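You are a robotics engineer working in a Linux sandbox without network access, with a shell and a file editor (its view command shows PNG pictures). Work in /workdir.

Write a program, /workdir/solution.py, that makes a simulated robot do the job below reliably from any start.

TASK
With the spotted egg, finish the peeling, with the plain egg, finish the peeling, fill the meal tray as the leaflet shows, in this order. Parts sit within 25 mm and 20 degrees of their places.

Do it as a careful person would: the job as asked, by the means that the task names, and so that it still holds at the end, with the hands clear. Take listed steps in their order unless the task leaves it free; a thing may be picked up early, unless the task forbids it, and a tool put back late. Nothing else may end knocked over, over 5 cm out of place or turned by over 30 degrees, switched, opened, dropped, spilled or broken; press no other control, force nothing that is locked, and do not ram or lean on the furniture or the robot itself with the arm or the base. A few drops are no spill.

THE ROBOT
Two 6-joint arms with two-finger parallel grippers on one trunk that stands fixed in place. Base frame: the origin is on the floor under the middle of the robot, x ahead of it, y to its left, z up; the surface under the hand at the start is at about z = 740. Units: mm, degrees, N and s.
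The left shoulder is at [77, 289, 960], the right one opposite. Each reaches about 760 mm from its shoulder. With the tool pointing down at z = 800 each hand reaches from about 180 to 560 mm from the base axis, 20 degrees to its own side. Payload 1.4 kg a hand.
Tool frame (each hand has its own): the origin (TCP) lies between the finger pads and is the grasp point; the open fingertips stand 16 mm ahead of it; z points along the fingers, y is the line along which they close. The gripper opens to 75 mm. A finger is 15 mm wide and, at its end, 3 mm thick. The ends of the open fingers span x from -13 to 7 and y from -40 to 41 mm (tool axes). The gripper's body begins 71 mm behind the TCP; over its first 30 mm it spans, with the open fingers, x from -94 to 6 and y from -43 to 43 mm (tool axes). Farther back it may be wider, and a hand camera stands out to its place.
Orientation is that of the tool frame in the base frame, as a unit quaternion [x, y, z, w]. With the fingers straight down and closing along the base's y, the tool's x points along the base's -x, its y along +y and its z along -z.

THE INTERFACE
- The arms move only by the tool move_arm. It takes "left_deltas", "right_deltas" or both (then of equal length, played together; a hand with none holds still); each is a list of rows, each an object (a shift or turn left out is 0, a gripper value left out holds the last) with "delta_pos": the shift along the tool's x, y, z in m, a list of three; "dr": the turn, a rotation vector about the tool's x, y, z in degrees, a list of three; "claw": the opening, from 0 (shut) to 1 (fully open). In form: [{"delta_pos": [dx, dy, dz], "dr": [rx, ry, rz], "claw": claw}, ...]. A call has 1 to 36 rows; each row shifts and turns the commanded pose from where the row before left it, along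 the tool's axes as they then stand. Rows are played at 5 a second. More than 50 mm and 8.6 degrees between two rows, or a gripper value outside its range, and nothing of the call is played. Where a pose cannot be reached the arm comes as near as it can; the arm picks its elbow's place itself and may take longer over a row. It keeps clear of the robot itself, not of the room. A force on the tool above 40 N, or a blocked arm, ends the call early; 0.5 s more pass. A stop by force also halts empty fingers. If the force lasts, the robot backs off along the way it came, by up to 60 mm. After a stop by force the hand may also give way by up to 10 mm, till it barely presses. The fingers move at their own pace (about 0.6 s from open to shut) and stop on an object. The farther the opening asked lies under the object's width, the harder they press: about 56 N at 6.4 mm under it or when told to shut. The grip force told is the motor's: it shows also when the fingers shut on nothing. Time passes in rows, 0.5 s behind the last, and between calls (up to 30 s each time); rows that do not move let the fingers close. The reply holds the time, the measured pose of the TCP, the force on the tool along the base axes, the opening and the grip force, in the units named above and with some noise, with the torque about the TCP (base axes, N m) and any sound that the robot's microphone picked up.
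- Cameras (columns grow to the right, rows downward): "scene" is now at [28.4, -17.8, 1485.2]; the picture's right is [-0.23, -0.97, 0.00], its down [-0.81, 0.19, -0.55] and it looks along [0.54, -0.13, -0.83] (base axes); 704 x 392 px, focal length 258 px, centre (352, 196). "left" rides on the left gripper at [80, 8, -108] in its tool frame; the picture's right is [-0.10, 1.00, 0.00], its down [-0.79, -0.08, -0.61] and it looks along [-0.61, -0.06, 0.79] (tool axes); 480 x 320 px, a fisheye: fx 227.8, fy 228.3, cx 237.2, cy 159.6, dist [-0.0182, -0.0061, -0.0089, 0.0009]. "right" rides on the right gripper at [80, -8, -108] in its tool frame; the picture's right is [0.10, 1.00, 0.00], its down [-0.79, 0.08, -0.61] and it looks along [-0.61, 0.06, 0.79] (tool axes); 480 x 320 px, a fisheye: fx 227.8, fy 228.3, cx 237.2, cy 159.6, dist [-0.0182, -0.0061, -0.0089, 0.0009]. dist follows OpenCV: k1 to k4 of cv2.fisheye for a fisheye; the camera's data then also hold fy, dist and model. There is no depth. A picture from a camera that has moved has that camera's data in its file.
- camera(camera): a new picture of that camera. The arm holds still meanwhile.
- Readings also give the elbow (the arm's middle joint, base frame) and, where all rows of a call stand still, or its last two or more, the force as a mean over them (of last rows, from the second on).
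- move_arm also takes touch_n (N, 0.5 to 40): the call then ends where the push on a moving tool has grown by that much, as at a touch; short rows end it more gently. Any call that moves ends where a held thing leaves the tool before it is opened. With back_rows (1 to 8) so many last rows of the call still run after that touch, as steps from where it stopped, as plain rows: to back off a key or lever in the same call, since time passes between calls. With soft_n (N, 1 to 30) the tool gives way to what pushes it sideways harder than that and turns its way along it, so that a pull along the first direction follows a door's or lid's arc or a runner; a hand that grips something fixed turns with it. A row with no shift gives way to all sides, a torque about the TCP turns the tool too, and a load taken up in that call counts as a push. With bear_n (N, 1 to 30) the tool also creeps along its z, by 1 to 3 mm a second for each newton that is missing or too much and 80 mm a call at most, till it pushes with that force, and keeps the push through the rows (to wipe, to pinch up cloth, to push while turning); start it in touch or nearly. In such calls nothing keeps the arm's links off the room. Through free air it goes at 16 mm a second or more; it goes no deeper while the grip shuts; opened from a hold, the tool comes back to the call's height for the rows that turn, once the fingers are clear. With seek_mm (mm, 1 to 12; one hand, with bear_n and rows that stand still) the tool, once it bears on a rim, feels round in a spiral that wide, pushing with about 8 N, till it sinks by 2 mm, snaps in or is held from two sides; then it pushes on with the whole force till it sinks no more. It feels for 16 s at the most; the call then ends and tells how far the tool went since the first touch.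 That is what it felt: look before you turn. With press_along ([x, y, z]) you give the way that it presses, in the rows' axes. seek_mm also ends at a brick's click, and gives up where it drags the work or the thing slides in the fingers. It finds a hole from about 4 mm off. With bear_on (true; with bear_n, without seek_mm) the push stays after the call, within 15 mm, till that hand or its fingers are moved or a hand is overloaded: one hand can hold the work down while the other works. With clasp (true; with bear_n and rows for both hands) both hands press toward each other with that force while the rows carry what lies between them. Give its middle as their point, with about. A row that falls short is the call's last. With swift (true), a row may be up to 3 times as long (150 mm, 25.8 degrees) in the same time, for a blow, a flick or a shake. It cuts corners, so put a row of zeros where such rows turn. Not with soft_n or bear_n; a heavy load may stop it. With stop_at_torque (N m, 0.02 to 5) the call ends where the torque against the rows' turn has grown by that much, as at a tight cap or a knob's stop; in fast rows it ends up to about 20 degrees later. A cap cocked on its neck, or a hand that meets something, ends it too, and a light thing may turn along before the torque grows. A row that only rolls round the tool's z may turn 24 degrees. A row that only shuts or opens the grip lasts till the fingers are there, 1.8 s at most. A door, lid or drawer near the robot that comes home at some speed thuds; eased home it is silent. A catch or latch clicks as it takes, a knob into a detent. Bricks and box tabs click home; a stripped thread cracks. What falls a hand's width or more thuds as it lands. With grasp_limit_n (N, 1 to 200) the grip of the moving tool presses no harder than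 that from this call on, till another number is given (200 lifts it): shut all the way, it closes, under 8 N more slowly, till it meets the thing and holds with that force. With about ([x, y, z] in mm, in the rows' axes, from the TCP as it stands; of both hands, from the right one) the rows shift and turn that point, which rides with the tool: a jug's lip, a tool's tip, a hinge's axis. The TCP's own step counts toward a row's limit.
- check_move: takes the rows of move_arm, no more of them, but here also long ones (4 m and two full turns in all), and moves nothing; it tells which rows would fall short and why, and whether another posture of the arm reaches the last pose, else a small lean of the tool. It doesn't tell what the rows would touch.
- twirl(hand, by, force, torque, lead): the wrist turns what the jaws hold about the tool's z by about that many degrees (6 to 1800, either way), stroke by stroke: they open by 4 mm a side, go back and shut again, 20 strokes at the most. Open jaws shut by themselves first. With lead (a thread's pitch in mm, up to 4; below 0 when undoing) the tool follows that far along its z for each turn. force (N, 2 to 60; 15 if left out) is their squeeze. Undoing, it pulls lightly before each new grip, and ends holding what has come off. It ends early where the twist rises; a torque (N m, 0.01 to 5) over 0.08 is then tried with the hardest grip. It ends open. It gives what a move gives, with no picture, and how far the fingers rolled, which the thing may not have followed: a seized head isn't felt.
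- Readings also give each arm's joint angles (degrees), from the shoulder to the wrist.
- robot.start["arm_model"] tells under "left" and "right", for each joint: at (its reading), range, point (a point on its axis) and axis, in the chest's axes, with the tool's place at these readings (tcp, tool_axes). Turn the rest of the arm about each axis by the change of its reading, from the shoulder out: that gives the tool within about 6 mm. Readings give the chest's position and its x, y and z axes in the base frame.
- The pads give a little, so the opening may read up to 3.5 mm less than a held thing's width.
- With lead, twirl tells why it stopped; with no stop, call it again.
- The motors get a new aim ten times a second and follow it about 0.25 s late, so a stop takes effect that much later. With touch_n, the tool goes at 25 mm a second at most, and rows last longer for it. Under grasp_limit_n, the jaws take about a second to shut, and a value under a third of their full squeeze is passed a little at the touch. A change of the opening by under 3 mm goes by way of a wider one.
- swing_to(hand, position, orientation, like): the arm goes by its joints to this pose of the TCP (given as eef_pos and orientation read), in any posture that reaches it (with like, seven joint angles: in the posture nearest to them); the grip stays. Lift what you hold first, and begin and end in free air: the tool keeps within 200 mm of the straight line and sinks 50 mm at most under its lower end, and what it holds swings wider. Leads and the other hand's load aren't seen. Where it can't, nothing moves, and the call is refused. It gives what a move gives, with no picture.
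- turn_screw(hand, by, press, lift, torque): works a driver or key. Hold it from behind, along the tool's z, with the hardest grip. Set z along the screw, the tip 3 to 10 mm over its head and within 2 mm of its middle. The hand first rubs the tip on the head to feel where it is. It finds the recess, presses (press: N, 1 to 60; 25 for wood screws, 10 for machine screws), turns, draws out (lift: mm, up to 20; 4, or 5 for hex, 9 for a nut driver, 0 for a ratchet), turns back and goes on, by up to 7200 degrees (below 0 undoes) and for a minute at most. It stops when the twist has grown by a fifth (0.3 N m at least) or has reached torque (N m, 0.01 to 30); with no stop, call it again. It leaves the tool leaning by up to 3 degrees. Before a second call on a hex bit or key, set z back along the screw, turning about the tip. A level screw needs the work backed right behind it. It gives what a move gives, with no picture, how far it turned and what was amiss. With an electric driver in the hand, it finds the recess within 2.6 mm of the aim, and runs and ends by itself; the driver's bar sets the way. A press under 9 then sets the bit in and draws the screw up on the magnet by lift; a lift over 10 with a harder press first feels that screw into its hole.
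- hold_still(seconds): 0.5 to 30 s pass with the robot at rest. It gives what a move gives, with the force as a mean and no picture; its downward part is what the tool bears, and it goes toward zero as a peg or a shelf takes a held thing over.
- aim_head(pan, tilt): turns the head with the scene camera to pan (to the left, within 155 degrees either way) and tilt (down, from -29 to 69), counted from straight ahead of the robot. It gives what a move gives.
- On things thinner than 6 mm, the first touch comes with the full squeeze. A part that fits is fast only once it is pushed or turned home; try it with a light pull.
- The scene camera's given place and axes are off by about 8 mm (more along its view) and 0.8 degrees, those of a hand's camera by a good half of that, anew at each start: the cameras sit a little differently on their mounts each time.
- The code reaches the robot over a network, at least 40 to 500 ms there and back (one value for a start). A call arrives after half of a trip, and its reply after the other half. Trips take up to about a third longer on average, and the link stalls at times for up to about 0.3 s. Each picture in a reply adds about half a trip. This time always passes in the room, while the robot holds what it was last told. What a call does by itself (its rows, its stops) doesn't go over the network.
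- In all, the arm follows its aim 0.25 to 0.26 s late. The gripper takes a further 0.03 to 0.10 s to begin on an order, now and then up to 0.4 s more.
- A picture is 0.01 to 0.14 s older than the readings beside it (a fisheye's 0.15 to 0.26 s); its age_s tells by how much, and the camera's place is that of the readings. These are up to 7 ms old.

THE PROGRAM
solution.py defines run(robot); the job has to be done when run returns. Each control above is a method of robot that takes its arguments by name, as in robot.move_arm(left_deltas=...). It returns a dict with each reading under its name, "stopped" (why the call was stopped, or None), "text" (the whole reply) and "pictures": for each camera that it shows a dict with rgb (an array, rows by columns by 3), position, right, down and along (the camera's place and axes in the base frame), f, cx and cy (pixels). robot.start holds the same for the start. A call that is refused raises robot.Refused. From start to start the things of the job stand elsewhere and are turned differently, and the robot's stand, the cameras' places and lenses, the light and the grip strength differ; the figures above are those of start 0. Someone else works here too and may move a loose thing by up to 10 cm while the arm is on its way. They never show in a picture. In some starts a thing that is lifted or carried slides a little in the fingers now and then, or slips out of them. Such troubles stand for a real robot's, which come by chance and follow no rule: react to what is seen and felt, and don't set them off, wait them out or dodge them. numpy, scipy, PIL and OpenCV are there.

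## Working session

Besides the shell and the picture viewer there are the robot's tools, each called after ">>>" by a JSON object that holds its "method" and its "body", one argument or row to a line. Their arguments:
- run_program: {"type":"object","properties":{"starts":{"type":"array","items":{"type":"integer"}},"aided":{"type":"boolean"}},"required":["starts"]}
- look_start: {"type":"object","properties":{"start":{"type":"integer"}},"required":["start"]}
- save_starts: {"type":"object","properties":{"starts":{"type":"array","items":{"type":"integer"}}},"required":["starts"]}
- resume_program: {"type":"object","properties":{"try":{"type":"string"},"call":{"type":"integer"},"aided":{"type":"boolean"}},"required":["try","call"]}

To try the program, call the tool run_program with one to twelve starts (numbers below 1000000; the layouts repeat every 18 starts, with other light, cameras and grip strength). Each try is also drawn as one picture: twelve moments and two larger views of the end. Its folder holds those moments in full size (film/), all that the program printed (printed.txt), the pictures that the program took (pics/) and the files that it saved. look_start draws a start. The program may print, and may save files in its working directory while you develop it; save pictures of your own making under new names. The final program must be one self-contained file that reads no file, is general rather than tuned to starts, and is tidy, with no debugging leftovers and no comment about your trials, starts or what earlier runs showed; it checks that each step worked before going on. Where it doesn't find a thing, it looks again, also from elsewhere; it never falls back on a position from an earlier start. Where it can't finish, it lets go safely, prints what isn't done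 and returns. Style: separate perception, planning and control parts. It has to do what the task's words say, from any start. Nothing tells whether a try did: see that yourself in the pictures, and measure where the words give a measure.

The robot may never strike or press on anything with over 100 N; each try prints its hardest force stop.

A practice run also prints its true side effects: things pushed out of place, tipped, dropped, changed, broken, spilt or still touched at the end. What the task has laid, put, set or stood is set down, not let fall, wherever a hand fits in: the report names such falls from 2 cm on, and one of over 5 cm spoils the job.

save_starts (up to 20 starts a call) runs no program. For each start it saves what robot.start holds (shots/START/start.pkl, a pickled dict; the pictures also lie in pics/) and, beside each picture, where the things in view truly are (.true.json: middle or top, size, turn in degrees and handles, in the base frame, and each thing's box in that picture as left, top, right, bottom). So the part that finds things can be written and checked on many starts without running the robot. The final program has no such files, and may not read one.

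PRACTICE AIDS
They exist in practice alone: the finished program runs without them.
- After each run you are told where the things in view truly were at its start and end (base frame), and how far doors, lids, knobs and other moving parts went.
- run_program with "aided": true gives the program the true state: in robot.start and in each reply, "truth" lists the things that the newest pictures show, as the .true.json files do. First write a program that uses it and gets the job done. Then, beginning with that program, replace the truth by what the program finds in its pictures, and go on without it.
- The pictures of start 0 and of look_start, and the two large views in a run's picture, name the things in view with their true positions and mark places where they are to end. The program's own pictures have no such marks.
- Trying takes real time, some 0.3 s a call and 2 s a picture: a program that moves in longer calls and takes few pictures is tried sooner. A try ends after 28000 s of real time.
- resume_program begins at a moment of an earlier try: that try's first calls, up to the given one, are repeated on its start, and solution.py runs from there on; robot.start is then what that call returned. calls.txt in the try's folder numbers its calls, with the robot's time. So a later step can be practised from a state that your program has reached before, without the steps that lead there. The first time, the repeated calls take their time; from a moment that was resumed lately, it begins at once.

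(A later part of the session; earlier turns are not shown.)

```bash
cd /workdir && sed -n 360,690p src/c_planning.py
```

```text
def free_places(table, thing, positions, yaws, cost_of, most=120):
    """The cheapest level poses among these at which a food can lie by itself outside the tray, and their costs."""
    positions = np.array([table.at_rest(thing.kind, position) for position in positions.reshape(-1, 3)
                          if not table.tray.covers(position) and (thing.kind is EGG or not table.dish.covers(position))])
    which, yaw = combinations(np.arange(len(positions)), yaws)
    poses = level(positions[which], yaw)
    around = distance_to_room(table, transform(poses, ring_round(thing.kind, 8)), top=False).min(-1)
    on_bare_table = at(poses)[:, 2] < TABLE_Z + thing.kind.half[2] + 1
    cost = 3 * shortfall(np.minimum(side_room(table, thing, poses), around), 35, 4) + 3 * thing.peeled * on_bare_table
    poses, cost = poses[np.isfinite(cost)], cost[np.isfinite(cost)]
    cost = cost + cost_of(poses)
    keep = np.argsort(cost)[:min(most, np.isfinite(cost).sum())]
    return poses[keep], cost[keep]


def relay_places(table, arms, thing, target):
    """Free places at which one of the arms could grip a thing in the way that its target calls for."""
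    grasps = grasps_for(thing)
    lowest = (hand_points(HAND, grasps.tool, grasps.width + 18)[..., 2] - HAND[:, 4]).min(-1)
    grasps = grasps[lowest > at(thing.pose)[2] - thing.kind.half[2] + 1.5]
    last = cheapest(arms, lambda arm, bound: best_place(
        table, arm, thing, grasps, places_near(table, thing, target, arm.hand), bound))
    if last is None:
        return None
    hold = inverse(levelled(thing.pose)) @ last.grasp.tool

    def cost_of(poses):
        cost = posture_cost(last.arm, poses @ hold) + norm(at(poses) - at(thing.pose)) / 150
        cost[norm((at(poses) - arm_base(last.arm.hand))[:, :2]) > 520] += 3
        some = np.argsort(cost)[:1500]
        crowding = np.full(len(cost), np.inf)
        crowding[some] = crowding_cost(table, thing, poses[some] @ hold, np.full(len(some), last.grasp.width), 9.0, 1.0)
        return cost + crowding

    positions = ground_grid(np.array([470.0, -60, 0]), (190, 450), 35)
    return with_slants(thing.kind, *free_places(table, thing, positions, yaw_of(thing.pose) + np.arange(0, 360, 20), cost_of))


def spare_places(table, thing):
    """Free places within easy reach, not far from a held thing; also such a little higher, in case the fingertips stick out."""
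    def cost_of(poses):
        return norm(at(poses) - at(thing.pose)) / 110 + 4 * ramp(strain(thing.kind, poses), 500, 650)

    yaws = yaw_of(thing.pose) + np.arange(-60, 61, 20)
    poses, costs = free_places(table, thing, ground_grid(at(thing.pose), 308, 28), yaws, cost_of, 400)
    which, height = combinations(np.arange(len(costs)), [0, 7, 14])
    return with_slants(thing.kind, lifted(poses[which], height[:, None]), costs[which] + 2 * height, True)


# ---------------------------------------------------------------- far things

TUG = 30.0      # how far a vessel may be drawn to make room behind it


def strain(kind, poses):
    """How hard a thing is to reach: its distance from the handier arm, and more if a long one lies crosswise."""
    def for_hand(hand):
        across = np.sin(np.radians(yaw_of(poses) - azimuth(hand, at(poses)))) ** 2
        return norm((at(poses) - arm_base(hand))[..., :2]) + 120 * across * (kind.period == 180)

    return np.minimum(*map(for_hand, SIDE))


def distance_out(thing):
    """How far a thing lies from the nearer arm."""
    return min(norm((at(thing.pose) - arm_base(hand))[:2]) for hand in SIDE)


def wall_before(table, thing):
    """The tray or the dish if a thing lies just behind it, where the fingers find little room; else None."""
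    return next((vessel for vessel in (table.tray, table.dish)
                 if 0 < gap_to(vessel, at(thing.pose)) < 100 and at(vessel.pose)[0] < at(thing.pose)[0]), None)


def nearer_roll_first(table):
    """The rolls are alike, so let the first be the one that is easier to reach; it may lie in the other's way."""
    rolls = [food for food in table.things if food.kind is ROLL]
    for roll, pose in zip(rolls, sorted((roll.pose for roll in rolls), key=lambda pose: strain(ROLL, pose))):
        roll.pose = pose


def match_rolls(table):
    """Let the rolls trade names if more of them then lie in their places."""
    def served(rolls):
        return sum(is_served(table, roll, 25, 20) for roll in rolls)

    first, second = (food for food in table.foods if food.kind is ROLL)
    if served([replace(first, pose=second.pose), replace(second, pose=first.pose)]) > served([first, second]):
        first.pose, second.pose = second.pose, first.pose


def nearer_places(table, thing):
    """Free places not far off at which a far thing would be easier to grip."""
    def cost_of(poses):
        gain = strain(thing.kind, thing.pose) - strain(thing.kind, poses)
        return 10 * shortfall(gain, 170, 15) + norm(at(poses) - at(thing.pose)) / 120

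    yaws = yaw_of(thing.pose) + np.arange(-80, 81, 20)
    return with_slants(thing.kind, *free_places(table, thing, ground_grid(at(thing.pose), 330, 26), yaws, cost_of, 700))


def pressing_poses(arm, thing):
    """Tool poses that lay the shut fingers flat on top of a thing, and their costs."""
    offset, heading, pitch, roll, past = combinations(
        either_way(*{ROLL: (20, 36), TEMPEH: (18,)}.get(thing.kind, ())), either_way(10, 20),
        np.arange(36, 70, 4), [-90, -75, 75, 90], [30, 24, 18, 12, 6])
    points = transform(thing.pose, np.outer(offset, X)) + (thing.kind.half[2] + 25) * Z
    yaw = azimuth(arm.hand, points) + heading
    tools = (level(points, yaw) @ shift(np.outer(past, X)) @ tool_attitude(90, pitch) @ turn(Z, roll) @ shift(-FINGERTIP * Z))
    for _ in range(5):
        gaps = thing.distance(hand_points(HAND[HAND[:, 2] > -20], tools, np.zeros(len(tools)))).min(-1)
        tools = shift(-np.outer(gaps, Z)) @ tools
    costs = (3 * shortfall(arm.reach_margin(tools), 8, 1.5) + (heading / 20) ** 2 + (offset / 30) ** 2
             + ((30 - past) / 11) ** 2 + abs(abs(roll) - 90) / 40 + abs(pitch - 52) / 30 + 2 * habit_cost(arm, tools))
    best = np.argsort(costs)[:min(400, np.isfinite(costs).sum())]
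    return tools[best], costs[best]


def plan_draw(table, thing, arm, bound):
    """The move that presses the fingers on a far thing and draws it nearer, short of the others; or None."""
    def crowding(tools):
        return 4 * shortfall(hand_clearance(table, others(table, thing), lifted(tools, -3), np.zeros(len(tools))), 10, 1)

    tools, costs = pressing_poses(arm, thing)
    if not len(tools):
        return None
    costs, move = costs + crowding(tools), None
    aside, length = combinations(either_way(20, 40, 60, 80), [15, 26, 38, 50])
    strokes = shift(-length[:, None] * turn(Z, azimuth(arm.hand, at(thing.pose)) + aside)[:, :3, 0])
    gains = strain(thing.kind, thing.pose) - strain(thing.kind, strokes @ thing.pose)
    least_room = min(2, side_room(table, thing, thing.pose[None])[0] - 0.2)
    worth = 8 * shortfall(gains, 50, 2) + 4 * shortfall(side_room(table, thing, strokes @ thing.pose), 25, least_room)
    for k in np.argsort(worth):
        if worth[k] + costs.min() >= bound:
            break
        total = worth[k] + costs + crowding(strokes[k] @ tools)
        if total.min() < bound:
            tool, bound = tools[total.argmin()], total.min()
            move = Move(arm, Grasps(tool, 0.0, 0.0, bound), strokes[k] @ tool, bound)
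    return move


def plan_tug(table, vessel, arm, bound):
    """The move that dips the shut fingers into a vessel and draws it nearer by its wall; or None."""
    ahead, aside, closing, lean = combinations(np.arange(10, 140, 5), either_way(12, 24), [45, 90, 135], [0, 12, 24])
    tips = np.c_[at(vessel.pose)[0] - ahead, at(vessel.pose)[1] + aside, np.full(len(ahead), TABLE_Z + 12)]
    tools, shut = shift(tips) @ tool_attitude(closing, lean) @ shift(-FINGERTIP * Z), np.zeros(len(ahead))
    steps = np.arange(6, 22, 2)
    touching = np.array([hand_clearance(table, [vessel], shift(-step * X) @ tools, shut) < 0 for step in steps])
    costs = (4 * shortfall(hand_clearance(table, table.things, tools, shut), 8, 4, SLACK) + posture_cost(arm, tools)
             + (aside / 15) ** 2 + 3 * ramp(ahead, 80, 0) + np.where(touching.any(0), 0, np.inf))
    best = costs.argmin()
    around = [thing for thing in others(table, vessel) if thing not in table.contents(vessel)]
    rim = transform(shift(-TUG * X) @ vessel.pose, ring_round(vessel.kind, vessel.kind.half[2]))
    if costs[best] >= bound or distance_to_things(around, rim).min() < -1:
        return None
    end = shift(-(steps[touching[:, best].argmax()] + TUG) * X) @ tools[best]
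    return Move(arm, Grasps(tools[best], 0.0, 0.0, costs[best]), end, costs[best])


# ---------------------------------------------------------------- peeling

# A piece of shell comes off when something has slid some way over it: the pads do that on the
# flanks, and the floor of the dish on the underside and the blunt end.

RUB_FROM, RUB_TO = 3.0, 16.0    # how far the fingertips reach past the egg's middle before and after a rub
SCOUR_SWAY = 9.0                # how far an egg is drawn over the floor to each side


def off_flanks(egg, tools):
    """Angle between the line along which the fingers close and the line through an egg's flanks."""
    return np.degrees(np.arccos(abs(tools[:, :3, 1] @ egg.pose[:3, 1]).clip(0, 1)))


def plan_rub(table, arm, egg, bound=np.inf):
    """The move whose grasp is the lower end of a stroke down an egg's flanks; or None."""
    closing, lean, tilt = combinations(np.add.outer([90, 270], either_way(8)).ravel(), np.arange(-22, 27, 4), either_way(5))
    tools, widths = tools_at(egg, closing, lean, tilt, np.full(len(lean), RUB_TO - 1))
    costs = (wrap(closing, 90) / 6) ** 2 + (lean / 14) ** 2 + (tilt / 5) ** 2 + shortfall(-off_flanks(egg, tools), -15, -34)
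    best = min((some[some.cost.argmin()] for _, some in feasible_grasps(table, arm, egg, with_gaps(tools, widths, costs))
                if len(some.cost)), key=lambda grasp: grasp.cost, default=None)
    return Move(arm, best, best.tool, best.cost) if best is not None and best.cost < bound else None


def side_grasps(egg):
    """Grasps across an egg with the camera over its blunt end; best with the pads on its flanks,
    where they can't catch another piece."""
    closing, lean, tilt, overlap = combinations([90], np.arange(-34, 54, 6), either_way(6, 12, 18, 26), [9, 6])
    tools, widths = tools_at(egg, closing, lean, tilt, overlap)
    return with_gaps(tools, widths, np.minimum(off_flanks(egg, tools) / 11, 3) ** 2 + (overlap < 9))


def places_in_dish(table, arm, egg, cost_of):
    """The cheapest free level poses for an egg in the dish, and their costs.
    `cost_of` gets the poses and how far each lies beyond the middle of the dish."""
    outward = unit((at(table.dish.pose) - arm_base(arm.hand)) * [1, 1, 0])
    grid = transform(table.dish.pose, ground_grid(np.zeros(3), DISH.half[:2] - 38, 11).reshape(-1, 3))
    yaws = yaw_of(egg.pose) + np.arange(-180, 180, 20)
    return free_places(table, egg, grid, yaws, lambda poses: (
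        cost_of(poses, dot(at(poses) - at(table.dish.pose), outward)) + abs(wrap(yaw_of(poses) - yaw_of(egg.pose))) / 90), 150)


def resting_places(table, arm, egg):
    """Clean places on the near side of the dish where an egg lies with its flanks level and with room all round,
    and from which the hand can tip it onto its blunt end."""
    tipping = tool_attitude(90, -28) @ shift(-7 * Z)

    def cost_of(poses, beyond):
        beside = transform(poses, np.array([[42.0, 0, 0], [-42, 0, 0], [0, 36, 0], [0, -36, 0]]))
        room = distance_to_things(others(table, egg), beside + 5 * Z).min(-1)
        return (litter_at(table, at(poses), 26) / 25 + litter_at(table, beside, 14).sum(-1) / 100
                + 4 * ramp(room, 12, -6) ** 2 + ((beyond + 22) / 22) ** 2 + np.minimum(posture_cost(arm, poses @ tipping), 12))

    poses, costs = places_in_dish(table, arm, egg, cost_of)
    which, roll, pitch = combinations(np.arange(len(costs)), np.arange(-180, 180, 10), either_way(8))
    return Places(poses[which] @ turn(Y, pitch) @ turn(X, roll), costs[which] + (pitch / 7) ** 2
                  + np.minimum((wrap(roll, 180) / 9) ** 2, 9 + abs(wrap(roll, 180)) / 10) + 5 * (abs(roll) > 90))


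def scouring_places(table, arm, egg, piece):
    """Clean places on the far side of the dish where an egg would touch the floor with a piece of its shell."""
    def cost_of(poses, beyond):
        return litter_at(table, at(poses), 24) / 40 + 16 * ramp(beyond, 60, -20) ** 2 + norm(at(poses) - at(egg.pose)) / 60

    poses, costs = places_in_dish(table, arm, egg, cost_of)
    roll_now = np.degrees(np.arctan2(egg.pose[2, 1], egg.pose[2, 2]))
    rolls, pitches = (roll_now + np.array(either_way(12)), [-68, -73, -78]) if piece == CAP else (either_way(12, 24), either_way(11, 22))
    which, roll, pitch = combinations(np.arange(len(costs)), rolls, pitches)
    poses = poses[which] @ turn(Y, pitch) @ turn(X, roll)
    poses[:, 2, 3] += norm(poses[:, 2, :3] * EGG.half) - EGG.half[2]
    off_floor = np.degrees(np.arccos(np.clip(poses[:, 2, :3] @ (X if piece == CAP else Z), -1, 1)))
    costs = costs[which] + 4 * shortfall(-off_floor, -12, -26 if piece == CAP else -31)
    return Places(poses[np.isfinite(costs)], costs[np.isfinite(costs)], SCOUR_SWAY)


# ---------------------------------------------------------------- paths

UPRIGHT = 999   # in place of a pull: the way leads through an upright pose near the arm's base


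def parking(hand):
    """A tool pose beside the work, out of the way of the other arm and of the scene camera."""
    return shift([260, 470 * SIDE[hand], 980]) @ tool_attitude(90 + 35 * SIDE[hand])


def viewpoint(arm, thing, bound):
    """The move to a pose from which a hand's camera overlooks a thing; None if the arm has none."""
    heading, lean, distance = combinations(np.arange(-60, 61, 20), [5, 15, 25, 40], [250, 220, 290, 330, 400])
    tools = tool_attitude(azimuth(arm.hand, at(thing.pose)) + 90 + heading, lean)
    tools = shift(at(thing.pose)) @ tools @ shift(-CAMERA_IN_TOOL - np.outer(distance, unit(np.array([-0.35, 0, 0.94]))))
    costs = (3 * shortfall(arm.reach_margin(tools), 25, 5) + abs(lean - 15) / 20 + 8 * ramp(distance, 250, 410)
             + abs(heading) / 50 + 2 * habit_cost(arm, tools))
    return Move(arm, None, tools[costs.argmin()], costs.min()) if costs.min() < bound else None


def waypoint(hand, tool):
    """A tool pose as azimuth, radius, height, closing direction against the azimuth, tilt and lean."""
    closing, tilt, lean = Rotation.from_matrix((tool @ turn(Y, 180))[:3, :3]).as_euler('ZXY', degrees=True)
    swing, offset = azimuth(hand, at(tool)), at(tool) - arm_base(hand)
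    return np.array([swing, norm(offset[:2]), at(tool)[2], wrap(closing - swing), tilt, -lean])


def pose_at(hand, waypoints):
    swing, radius, z, closing, tilt, lean = waypoints.T
    position = np.c_[radius * np.cos(np.radians(swing)), radius * np.sin(np.radians(swing)), z] + arm_base(hand) * [1, 1, 0]
    return shift(position) @ tool_attitude(swing + closing + 90, lean, tilt)


def lookouts(hand):
    """Tool poses from which a hand's camera sees wide stretches of the table."""
    return pose_at(hand, np.array([[swing * SIDE[hand], 370, 965, 0, 0, 8] for swing in (5, -35)], float))


def eased(length):
    """Shares of a leg for its rows, starting and ending softly; `length` is in full-speed rows."""
    share = np.linspace(0, 1, 2 + int(1.5 * length))[1:]
    return share * share * (3 - 2 * share)


def straight(start, goal, pace):
    """Rows along a straight line, of at most `pace` mm each."""
    step = step_between(start, goal)
    return nudged(start, np.outer(eased(max(norm(step[:3]) / pace, norm(step[3:]) / min(7, pace / 3))), step))


def arc(hand, start, goal, pull, pace):
    """Rows that swing round the arm's base from one waypoint to another, drawn in by `pull` half way."""
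    def poses(share):
        return pose_at(hand, start + np.outer(share, goal - start) - np.outer(np.sin(np.pi * share) * pull, np.eye(6)[1]))

    probe = poses(np.linspace(0, 1, 21))
    fastest = max(norm(np.diff(at(probe), axis=0)).max() / pace, angle_between(probe[:-1], probe[1:]).max() / min(7.5, pace / 5))
    return poses(eased(20 * fastest))


def plan_path(table, arm, goal, opening, load=None):
    """Rows from the arm's pose to a goal, over the things between, and no higher than need be.
    `load` is the thing in the hand. The farther out the hand is, the more it sways off its path."""
    things, pace = others(table, load), 45 if load is None else 30

    def clearance(tools):
        room = hand_clearance(table, things, tools, np.full(len(tools), opening))
        if load is not None:
            points = np.vstack([ring_round(load.kind, height) for height in (1, 8, load.kind.half[2])])
            points = transform(tools @ inverse(arm.pose) @ levelled(load.pose), points)
            room = np.minimum(room, np.minimum(distance_to_things(things, points), distance_to_room(table, points)).min(-1))
        return room

    first, last = waypoint(arm.hand, arm.pose), waypoint(arm.hand, goal)
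    ends = np.stack([arm.pose, goal])
    end_room, spare = clearance(ends), min(5.0, arm.reach_margin(ends).min()) - 0.5
    options = []
    for rise, pull in sorted(zip(*combinations([0, 15, 35, 65, 110, 170], [0, 40, 100, 180, UPRIGHT])), key=lambda o: o[0] + o[1] / 4):
        a, b = (np.r_[end[:2], max(end[2], min(first[2], last[2]) + rise), end[3:]] for end in (first, last))
        upright = np.array([(a[0] + b[0]) / 2, 450, max(a[2], b[2]), 0, 0, 10])
        across = [(a, upright, 0), (upright, b, 0)] if pull == UPRIGHT else [(a, b, pull)]
        rows = np.vstack([arc(arm.hand, *leg, pace) for leg in ((first, a, 0), *across, (b, last, 0))
                          if norm(leg[1] - leg[0]) > 0.01] or [goal[None]])
        sway = 23 + 15 * ramp(norm((at(rows) - arm_base(arm.hand))[:, :2]), 450, 610)
        needed = np.min(end_room[:, None] - 2 + 0.3 * norm(at(rows) - at(ends)[:, None]), 0).clip(max=sway)
        lack = max(0, np.max(needed - clearance(rows))) + 3 * max(0, spare - arm.reach_margin(rows).min())
        if lack == 0:
            return rows
        options.append((lack, len(options), rows))
    return min(options)[2]
```

```bash
cd /workdir && sed -n 95,215p src/a_geometry.py
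```

```text
def unit(vectors):
    return vectors / (norm(vectors)[..., None] + 1e-9)


def dot(a, b):
    return np.sum(a * b, axis=-1)


def ramp(value, zero, one):
    return np.clip((value - zero) / (one - zero), 0, 1)


def combinations(*values):
    """All combinations of the values, as one flat array for each."""
    return [grid.ravel() for grid in np.meshgrid(*values, indexing='ij')]


def tool_attitude(closing, lean=0.0, tilt=0.0):
    """Fingers down and closing along the yaw `closing`; `lean` tips the hand about that
    line toward its camera, and `tilt` takes that line out of the level."""
    return turn(Z, np.asarray(closing) - 90) @ turn(X, tilt) @ turn(Y, 180 - np.asarray(lean))


def ground_grid(middle, reach, cell):
    """Points on a level grid about `middle`; rows run along x and columns along y."""
    xs, ys = (np.arange(-int(r / cell), int(r / cell) + 1) * cell for r in np.broadcast_to(reach, 2))
    return middle + np.stack(np.meshgrid(xs, ys, [0], indexing='ij'), -1)[:, :, 0]


# ---------------------------------------------------------------- the arms

SIDE = {'left': 1, 'right': -1}
UPPER_ARM, FOREARM, WRIST_LINK, SHOULDER_OFFSET = 264.0, 252.24, 74.0, 20.0
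FOREARM_KINK = 13.76
WRIST_IN_TOOL = np.array([-44.0, 0.0, -166.3])
CAMERA_IN_TOOL = np.array([80.0, 0.0, -108.0])
JOINT_LIMITS = np.array([[-140, 140], [-88, 118], [2, 175], [-88, 88], [-88, 88], [-118, 118]], float)
FULL_OPENING = 75.0
FINGERTIP = 16.0


def arm_base(hand):
    return np.array([60.0, 300.0 * SIDE[hand], 960.0])


def azimuth(hand, position):
    offset = position - arm_base(hand)
    return np.degrees(np.arctan2(offset[..., 1], offset[..., 0]))


def joints(hand, T):
    """Joint angles for a tool pose, and the length that the stretched arm would have to spare."""
    wrist = transform(T, WRIST_IN_TOOL[None])[..., 0, :] - arm_base(hand)
    swing = np.arctan2(wrist[..., 1], wrist[..., 0])
    out = np.stack([np.cos(swing), np.sin(swing), 0 * swing], -1)
    x, z = T[..., :3, 0], T[..., :3, 2]
    pitch = np.arctan2(dot(z, out), -z[..., 2])
    r = dot(wrist, out) - WRIST_LINK * np.sin(pitch) - SHOULDER_OFFSET
    h = wrist[..., 2] + WRIST_LINK * np.cos(pitch)
    d = np.hypot(r, h)

    def corner(a, b, opposite):
        return np.degrees(np.arccos(np.clip((a * a + b * b - opposite ** 2) / (2 * a * b), -1, 1)))

    shoulder = np.degrees(np.arctan2(r, h)) - corner(UPPER_ARM, d, FOREARM)
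    elbow = 180 - corner(UPPER_ARM, FOREARM, d) + FOREARM_KINK
    sideways = np.arcsin(np.clip(dot(z, np.cross(Z, out)), -1, 1))
    unrolled = -np.cos(pitch)[..., None] * out - np.sin(pitch)[..., None] * Z
    roll = np.arctan2(dot(x, np.cross(z, unrolled)), dot(x, unrolled))
    q = np.stack([np.degrees(swing), shoulder, elbow, 180 - np.degrees(pitch) - shoulder - elbow,
                  np.degrees(sideways), np.degrees(roll)], -1)
    return q, UPPER_ARM + FOREARM - d


def joint_slopes(hand, T):
    """How a tool's height and its tilt about x and y (rows) change with the arm's height and
    with each joint after the first (columns)."""
    swing, shoulder, elbow, pitch = np.radians(np.moveaxis(joints(hand, T)[0][..., :4, None], -2, 0))
    out = np.cos(swing) * X + np.sin(swing) * Y
    side, bend = np.cross(Z, out), shoulder + elbow + pitch
    wrist = transform(T, WRIST_IN_TOOL[None])[..., 0, :]
    pivot = arm_base(hand) + SHOULDER_OFFSET * out
    points = [pivot, pivot + UPPER_ARM * np.sin(shoulder) * out, wrist - WRIST_LINK * np.sin(bend) * out, wrist, wrist]
    axes = [side, side, side, np.cos(bend) * out - np.sin(bend) * Z, T[..., :3, 2]]
    slopes = [np.concatenate([np.radians(np.cross(axis, at(T) - point)[..., 2:]), axis[..., :2]], -1)
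              for axis, point in zip(axes, points)]
    return np.stack([np.broadcast_to(X, out.shape), *slopes], -1)


def reach_margin(hand, T):
    """How far a tool pose lies inside the arm's reach: the least of mm and degrees to spare."""
    q, spare = joints(hand, T)
    return np.minimum(spare, np.minimum(q - JOINT_LIMITS[:, 0], JOINT_LIMITS[:, 1] - q).min(-1))


# ---------------------------------------------------------------- the things

TABLE_Z = 740.0


def rounded_rectangle(length, width, radius, z):
    angle = np.radians(np.repeat([0, 90, 180, 270], 7) + np.tile(np.linspace(0, 90, 7), 4))
    corners = np.repeat([[1, 1], [-1, 1], [-1, -1], [1, -1]], 7, 0) * [length / 2 - radius, width / 2 - radius]
    return np.c_[corners + radius * np.c_[np.cos(angle), np.sin(angle)], np.full(len(angle), z)]


def revolved(xs, radii):
    """Points on a body that is round about its x axis."""
    angle = np.radians(np.arange(0, 360, 12))
    return np.vstack([np.c_[np.full(len(angle), x), r * np.cos(angle), r * np.sin(angle)]
                      for x, r in zip(xs, radii)])


def ovoid(size, taper=0.0):
    angle = np.radians(np.linspace(4, 176, 21))
    return revolved(np.cos(angle), np.sin(angle) * (1 - taper * np.cos(angle))) * np.array(size) / 2


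@dataclass(frozen=True, eq=False)
```

```bash
cd /workdir && grep -n "^def \|^class " src/b_perception.py && sed -n '/^def inspect/,$p' src/b_perception.py
```

```text
13:def camera_pose(picture):
20:def sample(image, pixels):
25:class View:
129:def silhouette(view, points, spacing=3.0):
139:def along_loop(corners, spacing):
150:def image_normals(view, points, directions, inside):
159:def find_steps(image, seen, pixels, normals, reach, least, either_way=False):
176:def tray_seams():
187:def seams_in_view(view, pose):
194:def in_sight(view, pixels, normals):
198:def outline_of(view, kind, pose):
208:def outline_edges(view, kind, pose, reach):
227:def inner_edges(view, kind, pose, reach):
247:class Fit:
253:def fit_outline(view, kind, guess, spread, reaches, scale=1.0):
276:def seam_strength(view, pose, offsets=np.zeros((1, 3))):
284:def fit_tray(view, guess, spread):
300:def footprint(view, body, grid):
309:def correlate(image, template):
313:def behind_leaflet(view, leaflet, points):
322:def search(view, kind, middle, reach, leaflet=None, most=4):
350:def tray_direction(view, pose):
363:def leaflet_points(across, up):
370:def find_leaflet(view):
394:def egg_pixels(view, poses):
400:def egg_matches(view, poses, offsets):
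414:def fit_egg(view, egg, position, height_doubt):
440:def egg_match(view, pose):
444:def spottiness(view, pose):
455:def note_litter(view, table):
468:def litter_at(table, points, radius):
481:def mount_error(view, tool):
508:def hide_hand(view, tool, opening):
519:def share_in_view(view, table, thing):
524:def is_plausible(view, kind, fit, trust=0.0):
536:def turned_like(pose, kind, earlier):
542:def fit_close_up(view, table, thing, guess, doubt):
555:def find_close_up(view, table, thing, doubt, reach):
584:def levelling_step(table, thing, pose, tool):
591:def note_pose(table, thing, pose):
599:def steadied(view, egg, fit):
607:def push_back_leaflet(table, food):
614:def fit_held(view, thing, tool):
622:def hide_food(view, food):
629:def gap_to(thing, position):
635:def without_neighbours(view, table, thing):
644:def without_rims(view, table, kind, position):
663:def is_telling(thing, fit, tool):
671:def inspect(view, table, tool, doubt, wanted=(), held=None):
702:def tell_eggs_apart(view, table):
709:def colour_misfit(view, kind, pose):
716:def find_alike(view, table, things, ruled_out):
740:def survey(view, table, wanted, ruled_out=()):
def inspect(view, table, tool, doubt, wanted=(), held=None):
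    """Update the things near the hand from a picture of its camera, searching widely for the wanted ones.
    Returns the things shown and the error found in the tool's height and tilt."""
    def near(things, limit):
        close = [thing for thing in things if thing.pose is not None and thing is not held
                 and (thing in wanted or gap_to(thing, at(tool)) < limit)]
        return sorted(close, key=lambda thing: (thing not in wanted, gap_to(thing, at(tool))))

    shown, corrected, gauge = [], tool, None
    for thing in near(table.vessels, 110) + near(table.foods, 140):
        alone = without_neighbours(view, table, thing)
        if thing not in wanted and share_in_view(alone, table, thing) < (0.35 if thing.kind in HOLLOWS else 0.62):
            continue
        gauged = gauge is not None and gap_to(gauge, at(thing.pose)) < 45
        fit = find_close_up(alone, table, thing, (0.3, 0.3) if gauged else doubt, SEARCH_REACH if thing in wanted else 40)
        if fit is None or thing not in wanted and not is_telling(thing, fit, tool):
            continue
        if gauge is None or thing in wanted[:1] and not gauged:
            change = nudged(corrected, levelling_step(table, thing, fit.pose, corrected)) @ inverse(corrected)
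            view, fit.pose, corrected, gauge = view.moved(change), change @ fit.pose, change @ corrected, thing
        note_pose(table, thing, steadied(view, thing, fit) if thing.kind is EGG else fit.pose)
        if thing.kind not in HOLLOWS:
            push_back_leaflet(table, thing)
        shown.append(thing)
    if all(egg in shown and egg not in table.contents(table.tray) for egg in table.eggs):
        tell_eggs_apart(view, table)
    if table.dish in shown:
        note_litter(view, table)
    return shown, step_between(tool, corrected)


def tell_eggs_apart(view, table):
    """Give the eggs, both in view, each other's pose if the plain one has the more spots."""
    spotted, plain = table.eggs
    if spottiness(view, plain.pose) > spottiness(view, spotted.pose) + 0.025:
        spotted.pose, plain.pose = plain.pose, spotted.pose


def colour_misfit(view, kind, pose):
    """How far the colour at a pose lies from that of the kind, for the kinds that are all orange."""
    typical = {EGG: -0.48, TEMPEH: -0.63, TANGERINE: -0.9}
    pixels = view.project(transform(pose, 0.5 * kind.outline))
    return abs(np.median(sample(view.blue, pixels)) - typical[kind]) if kind in typical else 0.0


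def find_alike(view, table, things, ruled_out):
    """Rough poses for things of one colour anywhere on the table, as far as they can be seen."""
    middle, reach = WORK_AREA.mean(0), np.ptp(WORK_AREA, axis=0) / 2
    places, costs = [], {}
    for kind in dict.fromkeys(thing.kind for thing in things):
        for score, pose in search(view, kind, np.r_[middle, TABLE_Z + kind.half[2]], reach, table.leaflet, len(things) + 2):
            position = view.on_plane(view.project(at(pose)), table.at_rest(kind, at(pose))[2])
            fit = fit_outline(view, kind, shift(position) @ attitude(pose), (8, 8, 0.1, 0.1, 0.1, 8), (4, 2.5, 2))
            if score + fit.agreeing < 0.9 or any(norm(position - other) < 36 for other in ruled_out):
                continue
            place = next((k for k, other in enumerate(places) if norm(other - position) < 36), len(places))
            if place == len(places):
                places.append(position)
            costs[kind, place] = (colour_misfit(view, kind, fit.pose) - score - 0.5 * fit.agreeing, fit.pose)
    matrix = np.full((len(things), len(places) + len(things)), 0.5)
    for row, thing in enumerate(things):
        expected = table.dish.pose if thing.pose is None and thing.kind is EGG else thing.pose
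        for place, position in enumerate(places):
            strayed = 0.5 if expected is None else ramp(norm((position - at(expected))[:2]), 0, 200)
            matrix[row, place] = costs.get((thing.kind, place), [9])[0] + 0.8 * strayed
    return {things[row]: costs[things[row].kind, place][1]
            for row, place in zip(*linear_sum_assignment(matrix)) if place < len(places)}


def survey(view, table, wanted, ruled_out=()):
    """Find the wanted things in a wide view of the table, though not at the positions ruled out,
    and return those that it shows. A pose known from close up is kept unless the thing has clearly moved."""
    if table.leaflet is None:
        table.leaflet = find_leaflet(view)
    shown = []
    for group in ([table.dish], [table.tray], [table.platter], *([food for food in table.foods if food.kind in kinds]
                  for kinds in ((ROLL,), (TUB,), (EGG, TEMPEH, TANGERINE)))):
        poses = find_alike(view, table, group, ruled_out) if set(group) & set(wanted) else {}
        for thing in (thing for thing in poses if thing in wanted):
            shown.append(thing)
            pose = tray_direction(view, poses[thing]) if thing.pose is None and thing.kind is TRAY else poses[thing]
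            if thing.pose is None or norm((at(pose) - at(thing.pose))[:2]) > 35:
                note_pose(table, thing, turned_like(pose, thing.kind, thing.pose))
    return shown
```

```bash
cd /workdir && sed -n 515,668p src/b_perception.py; sed -n 215,362p src/a_geometry.py
```

```text
# ---------------------------------------------------------------- keeping track of the table

def share_in_view(view, table, thing):
    view = without_rims(view, table, thing.kind, at(thing.pose))
    return sample(view.seen, view.project(silhouette(view, outline_of(view, thing.kind, thing.pose))[0])).mean()


def is_plausible(view, kind, fit, trust=0.0):
    """Whether a fit has the kind's outline and colour. With `trust`, from 0 to 1, less of the outline will do."""
    body = outline_of(view, kind, fit.pose)
    middle = (body.min(0) + body.max(0)) / 2
    shrunk = middle + (body - middle) * (0.93 if kind in HOLLOWS else 0.6)
    pixels = view.project(silhouette(view, shrunk)[0])
    seen = sample(view.seen, pixels)
    coloured = dot(sample(view.colour_of(kind), pixels), seen) > 0.5 * seen.sum()
    return (coloured and fit.visible > 0.3 and fit.agreeing > (0.5 if kind is EGG else 0.62) - 0.19 * trust
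            and (kind is not EGG or egg_match(view, fit.pose) > 0.08))


def turned_like(pose, kind, earlier):
    """Of a level pose and the same turned half round, the one nearer to an earlier pose."""
    flip = earlier is not None and kind.period > 0 and dot(pose[:3, 0], earlier[:3, 0]) < 0
    return pose @ turn(Z, 180) if flip else pose


def fit_close_up(view, table, thing, guess, doubt):
    """Fit of a thing in a hand's picture, from a guess; `doubt` is that of the view's height and tilt."""
    kind = thing.kind
    if kind is EGG:
        return fit_egg(view, thing, table.at_rest(kind, at(guess)), doubt[0] + 1)
    guess = level(table.at_rest(kind, at(guess)), yaw_of(turned_like(guess, kind, thing.pose)))
    tilt = doubt[1] if kind in HOLLOWS else 0.1
    spread = (15, 15, doubt[0], tilt, tilt, 8 if kind.period else 0.1)
    if kind is TRAY:
        return fit_tray(view, guess, spread)
    return fit_outline(view, kind, guess, spread, VESSEL_REACHES if kind in HOLLOWS else FOOD_REACHES)


def find_close_up(view, table, thing, doubt, reach):
    """Fit of a thing where it last was or, failing that, within reach of there; None if there is none."""
    kind = thing.kind

    def fits_from(guesses, doubt):
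        for guess in guesses:
            clear = without_rims(view, table, kind, at(guess))
            fit = fit_close_up(clear, table, thing, guess, doubt)
            taken = any(other is not thing and other.pose is not None and kind not in HOLLOWS
                        and other.distance(at(fit.pose)[None])[0] < 0 for other in table.foods)
            trust = ramp(norm(at(fit.pose) - at(thing.pose)), 25, 12) * (kind not in HOLLOWS)
            if is_plausible(clear, kind, fit, trust) and not taken:
                yield fit

    def quality(fit):
        turned = abs(wrap(yaw_of(fit.pose) - yaw_of(thing.pose), kind.period or 1))
        strayed = norm(at(fit.pose) - at(thing.pose))
        return fit.agreeing + 0.5 * fit.visible - 0.15 * ramp(turned, 15, 80) - 0.15 * ramp(strayed, 15, 100)

    fits = list(fits_from([thing.pose], doubt))
    if not (fits and fits[0].agreeing > (0.7 if kind is EGG else 0.8)):
        guesses = [pose for _, pose in search(view, kind, at(thing.pose), reach, table.leaflet, 1 if kind in HOLLOWS else 3)]
        if kind in HOLLOWS:
            guesses += [thing.pose] + [shift(at(pose)) @ attitude(thing.pose) for pose in guesses]
            doubt = np.multiply(doubt, 2)
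        fits += fits_from(guesses, doubt)
    return max(fits, key=quality, default=None)


def levelling_step(table, thing, pose, tool):
    """The rise and the tilt of the tool that would show a thing, seen at `pose`, level and at rest."""
    position = table.at_rest(thing.kind, at(pose))
    level_pose = level(position, yaw_of(pose)) if thing.kind in HOLLOWS else shift(position) @ attitude(pose)
    return step_between(tool, level_pose @ inverse(pose) @ tool) * [0, 0, 1, 1, 1, 0]


def note_pose(table, thing, pose):
    """Note where a thing has been seen to rest; what lies in a vessel goes along with it."""
    before, inside, position = thing.pose, table.contents(thing), table.at_rest(thing.kind, at(pose))
    thing.pose = shift(position) @ attitude(pose) if thing.kind is EGG else level(position, yaw_of(pose))
    for food in inside:
        food.pose = thing.pose @ inverse(before) @ food.pose


def steadied(view, egg, fit):
    """The pose of an egg's fit; if the egg lies as before, with its attitude averaged over the views of it."""
    unmoved = norm(at(fit.pose) - at(egg.pose)) < 14 and angle_between(fit.pose, egg.pose) < 35
    weight = (fit.visible * unit(at(view.pose) - at(fit.pose))[2]) ** 2
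    egg.certainty = weight + unmoved * min(egg.certainty, 1.0)
    return nudged(fit.pose, (1 - weight / egg.certainty) * step_between(attitude(fit.pose), attitude(egg.pose)))


def push_back_leaflet(table, food):
    """Correct the leaflet's rough pose where a food, seen from close up, would lie under its edge."""
    if table.leaflet is not None:
        local = transform(inverse(table.leaflet) @ food.pose, food.kind.outline)
        table.leaflet = table.leaflet @ shift(np.max(local[abs(local[:, 1]) < LEAFLET_WIDTH / 2 - 30, 0] + 8, initial=0).clip(max=25) * X)


def fit_held(view, thing, tool):
    """Pose of a thing between the fingers, where it may have slid or swung; None if it can't be made out."""
    view = view.moved(inverse(tool))
    swing = 12 if thing.kind.period else 3
    fit = fit_outline(view, thing.kind, inverse(tool) @ thing.pose, (1.0, 0.7, 4, 3, swing, 4), FOOD_REACHES, thing.scale)
    return tool @ fit.pose if is_plausible(view, thing.kind, fit) else None


def hide_food(view, food):
    size = 2 * food.kind.half
    body = food.kind.outline if food.kind is not TUB else np.vstack(
        [rounded_rectangle(*size[:2], food.kind.corner, z) for z in (-size[2] / 2, size[2] / 2)])
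    view.hide(transform(food.pose, body))


def gap_to(thing, position):
    """How far a position lies beside a thing, seen from above."""
    local = transform(inverse(levelled(thing.pose)), position[None])[0] * [1, 1, 0]
    return prism_distance(local, (*thing.kind.half[:2], 500), thing.kind.corner)


def without_neighbours(view, table, thing):
    """The view with the other foods round a thing marked as hidden."""
    view = copy(view)
    for other in table.foods:
        if other is not thing and other.pose is not None and norm(at(other.pose) - at(thing.pose)) < 2 * SEARCH_REACH:
            hide_food(view, other)
    return view


def without_rims(view, table, kind, position):
    """The view with what the tray and the platter cover before a food that lies in or behind them marked as hidden."""
    view = copy(view)
    for vessel in (table.tray, table.platter):
        if kind in HOLLOWS or vessel.pose is None or gap_to(vessel, position) > 70:
            continue
        columns, rows = np.meshgrid(*(np.arange(0, n, 2) for n in view.seen.shape[::-1]))
        rim = view.on_plane(np.stack([columns, rows], -1), TABLE_Z + vessel.kind.size[2])
        before = dot(rim - position, unit((at(view.pose) - position) * [1, 1, 0])) > 12
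        covered = before & (norm(rim - position) < 100)
        local = transform(inverse(vessel.pose), rim[covered])
        if vessel.covers(position):
            covered[covered] = hollow_distance(vessel.kind, local) > -1
        else:
            covered[covered] = prism_distance(local, vessel.kind.half, vessel.kind.corner) < 1
        view.seen = view.seen & (cv2.resize(covered.astype(np.uint8), view.seen.shape[::-1]) == 0)
    return view


def is_telling(thing, fit, tool):
    """Whether a fit that wasn't asked for is better than what is known: a vessel's must be
    sure, and a distant food's only tells that it has moved."""
    if thing.kind in HOLLOWS:
        return fit.agreeing > 0.78 and fit.visible > 0.35
    return gap_to(thing, at(tool)) < 80 or norm(at(fit.pose) - at(thing.pose)) > 18
@dataclass(frozen=True, eq=False)
class Kind:
    """A sort of thing. Its frame is at its middle, with x along its length."""
    name: str
    size: tuple
    corner: float           # radius of its corners, seen from above
    edge: float             # radius of its upper and lower edges
    period: float           # turn about the vertical after which it looks the same; 0 if round
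    outline: np.ndarray     # points whose silhouette has the kind's colour

    @property
    def half(self):
        return np.array(self.size, float) / 2


EGG_TAPER = 0.12
EGG = Kind('egg', (56.5, 44, 44), 22, 22, 360, ovoid((56, 43.4, 43.4), EGG_TAPER))
ROLL = Kind('roll', (118, 37, 35), 17.5, 17.5, 180,
            revolved([-58, -56, -52, -47, -41, 41, 47, 52, 56, 58],
                     [7, 11, 15, 17.2, 18, 18, 17.2, 15, 11, 7]) * [1, 0.97, 0.93])
TEMPEH = Kind('tempeh', (68, 44, 19), 4, 2, 180,
              np.vstack([rounded_rectangle(69 - cut, 45 - cut, 6, z)
                         for cut, z in ((4, -9.5), (0, -7), (0, 6), (4, 8.5))]))
TUB = Kind('tub', (48, 48, 29), 24, 1, 0, rounded_rectangle(33.4, 33.4, 16.7, 15))
TUB_FROM_SIDE = np.vstack([TUB.outline, rounded_rectangle(42, 42, 21, 10), rounded_rectangle(36, 36, 18, -14.5)])
TANGERINE = Kind('tangerine', (52, 52, 46), 26, 23, 0, ovoid((54, 54, 54)))
DISH = Kind('dish', (210, 180, 30), 36, 0, 180,
            np.vstack([rounded_rectangle(210, 180, 36, 15), rounded_rectangle(186, 156, 25, -15)]))
PLATTER = Kind('platter', (200, 300, 14), 22, 0, 180, rounded_rectangle(200, 300, 22, 7))
TRAY = Kind('tray', (280, 216, 26), 18, 0, 360, rounded_rectangle(280, 216, 18, 13))

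# The hollows of each vessel: floor thickness, how far the walls slope in, corner radius,
# and for each hollow its middle x, middle y, length and width at the rim.
HOLLOWS = {DISH: (3.0, 12.0, 33.0, [(0, 0, 204, 174)]),
           PLATTER: (4.0, 4.0, 19.0, [(0, 0, 194, 294)]),
           TRAY: (3.5, 4.0, 15.0, [(-73.4, 55.7, 110.2, 80.5), (22.5, 55.7, 62.4, 80.5), (95.8, 55.7, 66.3, 80.5),
                                   (-54.4, -45.7, 148.2, 101.7), (78.8, -45.7, 99.7, 101.7)])}

# A grid just above the dish's floor (its own frame), on which loose shell is mapped.
FLOOR_CELL = 2.0
DISH_FLOOR = ground_grid((HOLLOWS[DISH][0] + 3 - DISH.half[2]) * Z, DISH.half[:2] - 12, FLOOR_CELL)

# The leaflet's frame is at the middle of its lower edge, with x pointing behind it.
LEAFLET_WIDTH, LEAFLET_LENGTH, LEAFLET_LEAN = 420.0, 297.0, 27.0

# What the leaflet shows, in its order: thing, kind, x, y and yaw in the tray's frame.
MEAL = (('spotted egg', EGG, -98.0, 55.7, 90.0), ('plain egg', EGG, -48.8, 55.7, 90.0),
        ('first roll', ROLL, -54.4, -22.7, 0.0), ('second roll', ROLL, -54.4, -68.7, 0.0),
        ('tempeh', TEMPEH, 78.8, -45.7, 0.0), ('tub', TUB, 22.5, 55.7, 0.0),
        ('tangerine', TANGERINE, 95.8, 55.7, 0.0))

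# An egg's x points to its pointed end and its z to the patch that is already peeled.
# The shell that is left is in four pieces: opposite the patch, on the blunt end, and on both flanks.
UNDERSIDE, CAP, FLANKS = 'underside', 'blunt end', 'flanks'

# The edge of that shell: degrees round from the patch, and degrees from the pointed end.
SHELL_EDGE = np.array([[-180, 52], [-92, 43], [-55, 48], [-42, 58], [-30, 72], [-38, 103], [-20, 113], [-4, 121],
                       [18, 106], [35, 102], [38, 64], [78, 53], [180, 52]], float)


def on_egg(around, from_tip):
    """Points on an egg (its own frame) and its normals there."""
    around, from_tip = np.radians(around), np.radians(from_tip)
    sphere = np.stack([np.cos(from_tip), np.sin(from_tip) * np.sin(around), np.sin(from_tip) * np.cos(around)], -1)
    return sphere * EGG.half * (1 - EGG_TAPER * sphere[:, :1] * [0, 1, 1]), unit(sphere / EGG.half)


def is_bare(points):
    """Which points on an egg (its own frame) had no shell to begin with."""
    around = np.degrees(np.arctan2(points[:, 1], points[:, 2]))
    from_tip = np.degrees(np.arccos(np.clip(points[:, 0] / EGG.half[0], -1, 1)))
    return from_tip < np.interp(around, np.sort(SHELL_EDGE[:, 0]), SHELL_EDGE[:, 1])


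def prism_distance(points, half, corner, edge=0.0):
    """Signed distance to a box with rounded upright corners and rounded upper and lower edges."""
    dx, dy = abs(points[..., 0]) - half[0] + corner, abs(points[..., 1]) - half[1] + corner
    side = np.hypot(dx.clip(0), dy.clip(0)) + np.minimum(np.maximum(dx, dy), 0) - corner + edge
    dz = abs(points[..., 2]) - half[2] + edge
    return np.hypot(side.clip(0), dz.clip(0)) + np.minimum(np.maximum(side, dz), 0) - edge


def hollow_distance(kind, points, floor=True):
    """Signed distance to the free space inside a vessel (its own frame), which is open upward."""
    thickness, slope, corner, hollows = HOLLOWS[kind]
    inset = slope * ramp(points[..., 2], kind.half[2], thickness - kind.half[2])
    middle_z = thickness - kind.half[2] + 500 if floor else 0
    return np.min([prism_distance(points - [x, y, middle_z], (length / 2 - inset, width / 2 - inset, 500), corner - inset)
                   for x, y, length, width in hollows], 0)


@dataclass(eq=False)
class Thing:
    name: str
    kind: Kind
    pose: np.ndarray = None
    peeled: bool = False
    certainty: float = 0.0      # weight of the views that an egg's attitude rests on

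    @property
    def scale(self):
        return 0.96 if self.peeled else 1.0

    def distance(self, points, floor=True):
        """Signed distance from points to the thing's surface; of a vessel, with or without its floor."""
        local = transform(inverse(self.pose), points)
        outside = prism_distance(local, self.kind.half, self.kind.corner, self.kind.edge)
        if self.kind in HOLLOWS:
            near = outside < 40
            outside[near] = np.maximum(outside[near], -hollow_distance(self.kind, local[near], floor))
        return outside

    def covers(self, position, margin=0.0):
        """Whether a position lies over or under the thing."""
        local = transform(inverse(self.pose), position[None])[0] * [1, 1, 0]
        return prism_distance(local, (*self.kind.half[:2], 500), self.kind.corner) < margin


class Table:
    """What stands on the table, as last seen."""

    def __init__(self):
        self.dish, self.tray, self.platter = (Thing(kind.name, kind) for kind in (DISH, TRAY, PLATTER))
        self.foods = [Thing(name, kind) for name, kind, *_ in MEAL]
        self.everything = [self.dish, self.tray, self.platter, *self.foods]
        self.leaflet = None
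        self.litter = np.zeros(DISH_FLOOR.shape[:2])    # 1 where loose shell was last seen on the dish's floor

    @property
    def vessels(self):
        return [vessel for vessel in (self.dish, self.tray, self.platter) if vessel.pose is not None]

    @property
    def things(self):
        return [thing for thing in self.everything if thing.pose is not None]

    @property
    def eggs(self):
        return [food for food in self.foods if food.kind is EGG]

    def contents(self, thing):
        """The foods that lie in a thing."""
        return [food for food in self.foods if thing in self.vessels and food.pose is not None and thing.covers(at(food.pose))]

    def at_rest(self, kind, position):
        """The position with the height that a thing of this kind has when it lies there."""
        floors = [HOLLOWS[v.kind][0] for v in self.vessels if kind not in HOLLOWS and v.covers(position)]
        return np.r_[position[:2], TABLE_Z + max(floors, default=0) + kind.half[2]]
```

```bash
cd /workdir && sed -n 1,128p src/b_perception.py; sed -n 198,207p src/b_perception.py; cat dev/tubbench.py; cat dev/state.py
```

```text
# ======================================================================
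# Perception
# ======================================================================

TABLE_TINT = np.array([-0.20, 0.21])    # log(red / green), log(blue / green) where steel is neutral
WORK_AREA = np.array([[200.0, -680.0], [920.0, 520.0]])
SEARCH_REACH = 130.0                    # how far from its last place a hand's camera looks for a thing
FOOD_REACHES = (12, 7, 4, 2.5, 2)       # how many pixels away a fit looks for edges, round by round
VESSEL_REACHES = (20, *FOOD_REACHES)


def camera_pose(picture):
    u, _, vt = np.linalg.svd(np.array([picture['right'], picture['down'], picture['along']], float).T)
    T = shift(picture['position'])
    T[:3, :3] = u @ vt
    return T


def sample(image, pixels):
    """Values of an image at pixel places; zero outside it."""
    return map_coordinates(np.asarray(image, np.float32), [pixels[..., 1], pixels[..., 0]], order=1, cval=0)


class View:
    """One picture with its camera's model and its colours."""

    def __init__(self, picture, pose, tint=TABLE_TINT):
        self.rgb = np.asarray(picture['rgb'])[..., :3]
        self.pose = pose
        self.focal = np.array([picture['f'], picture.get('fy', picture['f'])], float)
        self.centre = np.array([picture['cx'], picture['cy']], float)
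        self.fisheye = np.array(picture['dist'], float) if picture.get('model') == 'fisheye' else None
        smooth = cv2.GaussianBlur(self.rgb.astype(np.float32), (0, 0), 0.6)
        self.brightness = smooth.max(-1)
        self.log_brightness = np.log(self.brightness + 6)
        logs = np.log(smooth + 6)
        self.log_red = logs[..., 0]
        ratios = logs[..., [0, 2]] - logs[..., [1]]
        self.tint = self._table_tint(ratios, tint)
        self.red, self.blue = np.moveaxis(ratios - self.tint + TABLE_TINT, -1, 0)
        black = (self.brightness < 12) | ((self.brightness < 50) & (np.hypot(self.red, self.blue) < 0.14))
        self.seen = cv2.dilate(black.astype(np.uint8), np.ones((3, 3))) == 0

    def _table_tint(self, ratios, fallback):
        """The table's colour in this picture, which gives the white balance."""
        rows, columns = (grid.astype(int) for grid in combinations(*(np.arange(0, n, 4) for n in ratios.shape[:2])))
        pixels = np.c_[columns, rows]
        ground = self.on_plane(pixels, TABLE_Z)[:, :2]
        usable = ((ground > WORK_AREA[0]) & (ground < WORK_AREA[1])).all(1) & (self.brightness[rows, columns] > 40)
        colours = ratios[rows, columns][usable]
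        blueness = colours[:, 1] - colours[:, 0]
        blueness[colours[:, 1] < -0.04] = 0
        if np.sum(blueness > 0.18) < 120:
            return fallback
        return np.median(colours[blueness > np.percentile(blueness[blueness > 0.18], 80) - 0.06], 0)

    def moved(self, change):
        """The same picture with its camera's pose changed."""
        other = copy(self)
        other.pose = change @ self.pose
        return other

    def _distort(self, angle):
        return 1 + np.polyval(np.r_[self.fisheye[::-1], 0], angle ** 2)

    def project(self, points):
        local = (points - at(self.pose)) @ self.pose[:3, :3]
        if self.fisheye is None:
            return local[..., :2] / np.maximum(local[..., 2:], 1e-3) * self.focal + self.centre
        angle = np.minimum(np.arctan2(norm(local[..., :2]), local[..., 2]), 1.5)
        return unit(local[..., :2]) * (angle * self._distort(angle))[..., None] * self.focal + self.centre

    def rays(self, pixels):
        plane = (pixels - self.centre) / self.focal
        if self.fisheye is None:
            local = unit(np.concatenate([plane, np.ones_like(plane[..., :1])], -1))
        else:
            angle = norm(plane)
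            for _ in range(6):
                angle = norm(plane) / self._distort(angle)
            local = np.concatenate([unit(plane) * np.sin(angle)[..., None], np.cos(angle)[..., None]], -1)
        return local @ self.pose[:3, :3].T

    def along_to_plane(self, directions, z):
        return at(self.pose) + directions * (z - at(self.pose)[2]) / np.minimum(directions[..., 2:], -1e-3)

    def on_plane(self, pixels, z):
        return self.along_to_plane(self.rays(pixels), z)

    def hide(self, points, margin=2):
        """Mark what lies behind a convex body as not seen."""
        mask = np.zeros(self.seen.shape, np.uint8)
        cv2.fillPoly(mask, [np.round(self.project(silhouette(self, points)[0])).astype(np.int32)], 1)
        self.seen = self.seen & (cv2.dilate(mask, np.ones((2 * margin + 1,) * 2)) == 0)

    @cached_property
    def orange(self):
        """Egg shell, tempeh and tangerine, with spots and glints filled in."""
        orange = (ramp(self.red - self.blue, 0.2, 0.55) * ramp(self.red, 0.02, 0.16)
                  * ramp(self.red + self.blue, 0.5, 0.3))
        return cv2.morphologyEx(orange, cv2.MORPH_CLOSE, np.ones((3, 3))) if self.fisheye is not None else orange

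    @cached_property
    def pale(self):
        """Egg white, the inside of loose shell, steel and paper."""
        return ramp(self.red, -0.3, -0.08) * ramp(self.blue, 0.14, 0.06) * (1 - self.orange)

    def colour_of(self, kind):
        """How well each pixel's colour suits a kind, from 0 to 1."""
        red, blue = self.red, self.blue
        if kind is TRAY:
            return ramp(np.hypot(red, blue), 0.27, 0.05)
        if kind is PLATTER:
            return ramp(np.hypot(red - 0.07, blue + 0.13), 0.27, 0.05)
        if kind is DISH:
            return ramp(red + blue, -0.05, -0.45) * ramp(red - blue, 0.2, 0.05)
        if kind is ROLL:
            return ramp(red + blue, -0.08, -0.5) * ramp(red, 0.14, 0.02) * ramp(red - blue, -0.05, 0.15)
        if kind is TUB:
            return ramp(red + blue, 0.08, 0.7)
        if kind is EGG:
            return self.orange + 0.5 * self.pale
        return self.orange


# ---------------------------------------------------------------- outlines

def outline_of(view, kind, pose):
    """Points whose silhouette has a thing's colour. The tub has that on its label and, from the side, on its wall."""
    if kind is TUB:
        to_camera = unit(transform(inverse(pose), at(view.pose)[None]))
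        wall = transform(pose, 19 * unit(to_camera * [1, 1, 0]) - 5 * Z)
        if to_camera[0, 2] < 0.65 and sample(view.seen, view.project(wall))[0] > 0.5:
            return transform(pose, TUB_FROM_SIDE)
    return transform(pose, kind.outline)


import sys
exec(open('/workdir/dev/looks.py').read())
import glob
out={}
for d in sorted(glob.glob('/workdir/runs/02[3-9]_*'))+sorted(glob.glob('/workdir/runs/03*')):
    run=d.split('/')[-1]
    try: Ls=load_looks(run)
    except Exception: continue
    for i,L in enumerate(Ls[:150]):
        p=L['before'].get('tub')
        if p is None or not L['truth']: continue
        tr=[t for t in L['truth'] if 'tub' in t['name']]
        if not tr: continue
        v,tool,bgr=view_of(L); tb=table_from(L,'after'); t=named(tb,'tub')
        if L['held']=='tub':
            t.pose=tool@L['hold0']; pose=fit_held(v,t,tool); q=None if pose is None else Fit(pose,1,1)
        elif 'tub' in L['wanted'] or gap_to(t,at(tool))<60:
            t.pose=p; q=find_close_up(without_neighbours(v,tb,t),tb,t,(1,1),SEARCH_REACH)
        else: continue
        el=unit(at(v.pose)-np.array(tr[0]['centre']))[2]
        out[run,i]=(L['held']=='tub','tub' in L['wanted'],t in tb.contents(tb.tray),el,None if q is None else at(q.pose)-tr[0]['centre'],q and q.agreeing)
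pickle.dump(out,open('/workdir/tmp/tub_%s.pkl'%sys.argv[1],'wb'))
exec(open('/workdir/dev/looks.py').read())
class BiasedArm:
    def __init__(s,h,bias=np.zeros(6)): s.hand=h; s.shunned=[]; s.b=bias; s.pose=parking(h)
    def reach_margin(s,T,*c):
        T=nudged(T,-s.b); return np.min([reach_margin(s.hand,P) for P in (T,*(f(T) for f in c))],0)
def state(run,i):
    Ls=load_looks(run); L=Ls[i]; tb=table_from(L,'after'); b={}
    for M in Ls[:i+1]: b[M['hand']]=M['bias']
    return tb,[BiasedArm(h,b.get(h,np.zeros(6))) for h in SIDE]
def ang(h,T):
    z,x,y=Rotation.from_matrix((T@turn(Y,180))[:3,:3]).as_euler('ZXY',degrees=True)
    return '%s(r%d c%d l%d t%d)'%(np.round(at(T)).astype(int).tolist(),norm((at(T)-arm_base(h))[:2]),wrap(z-azimuth(h,at(T))),-y,x)
```

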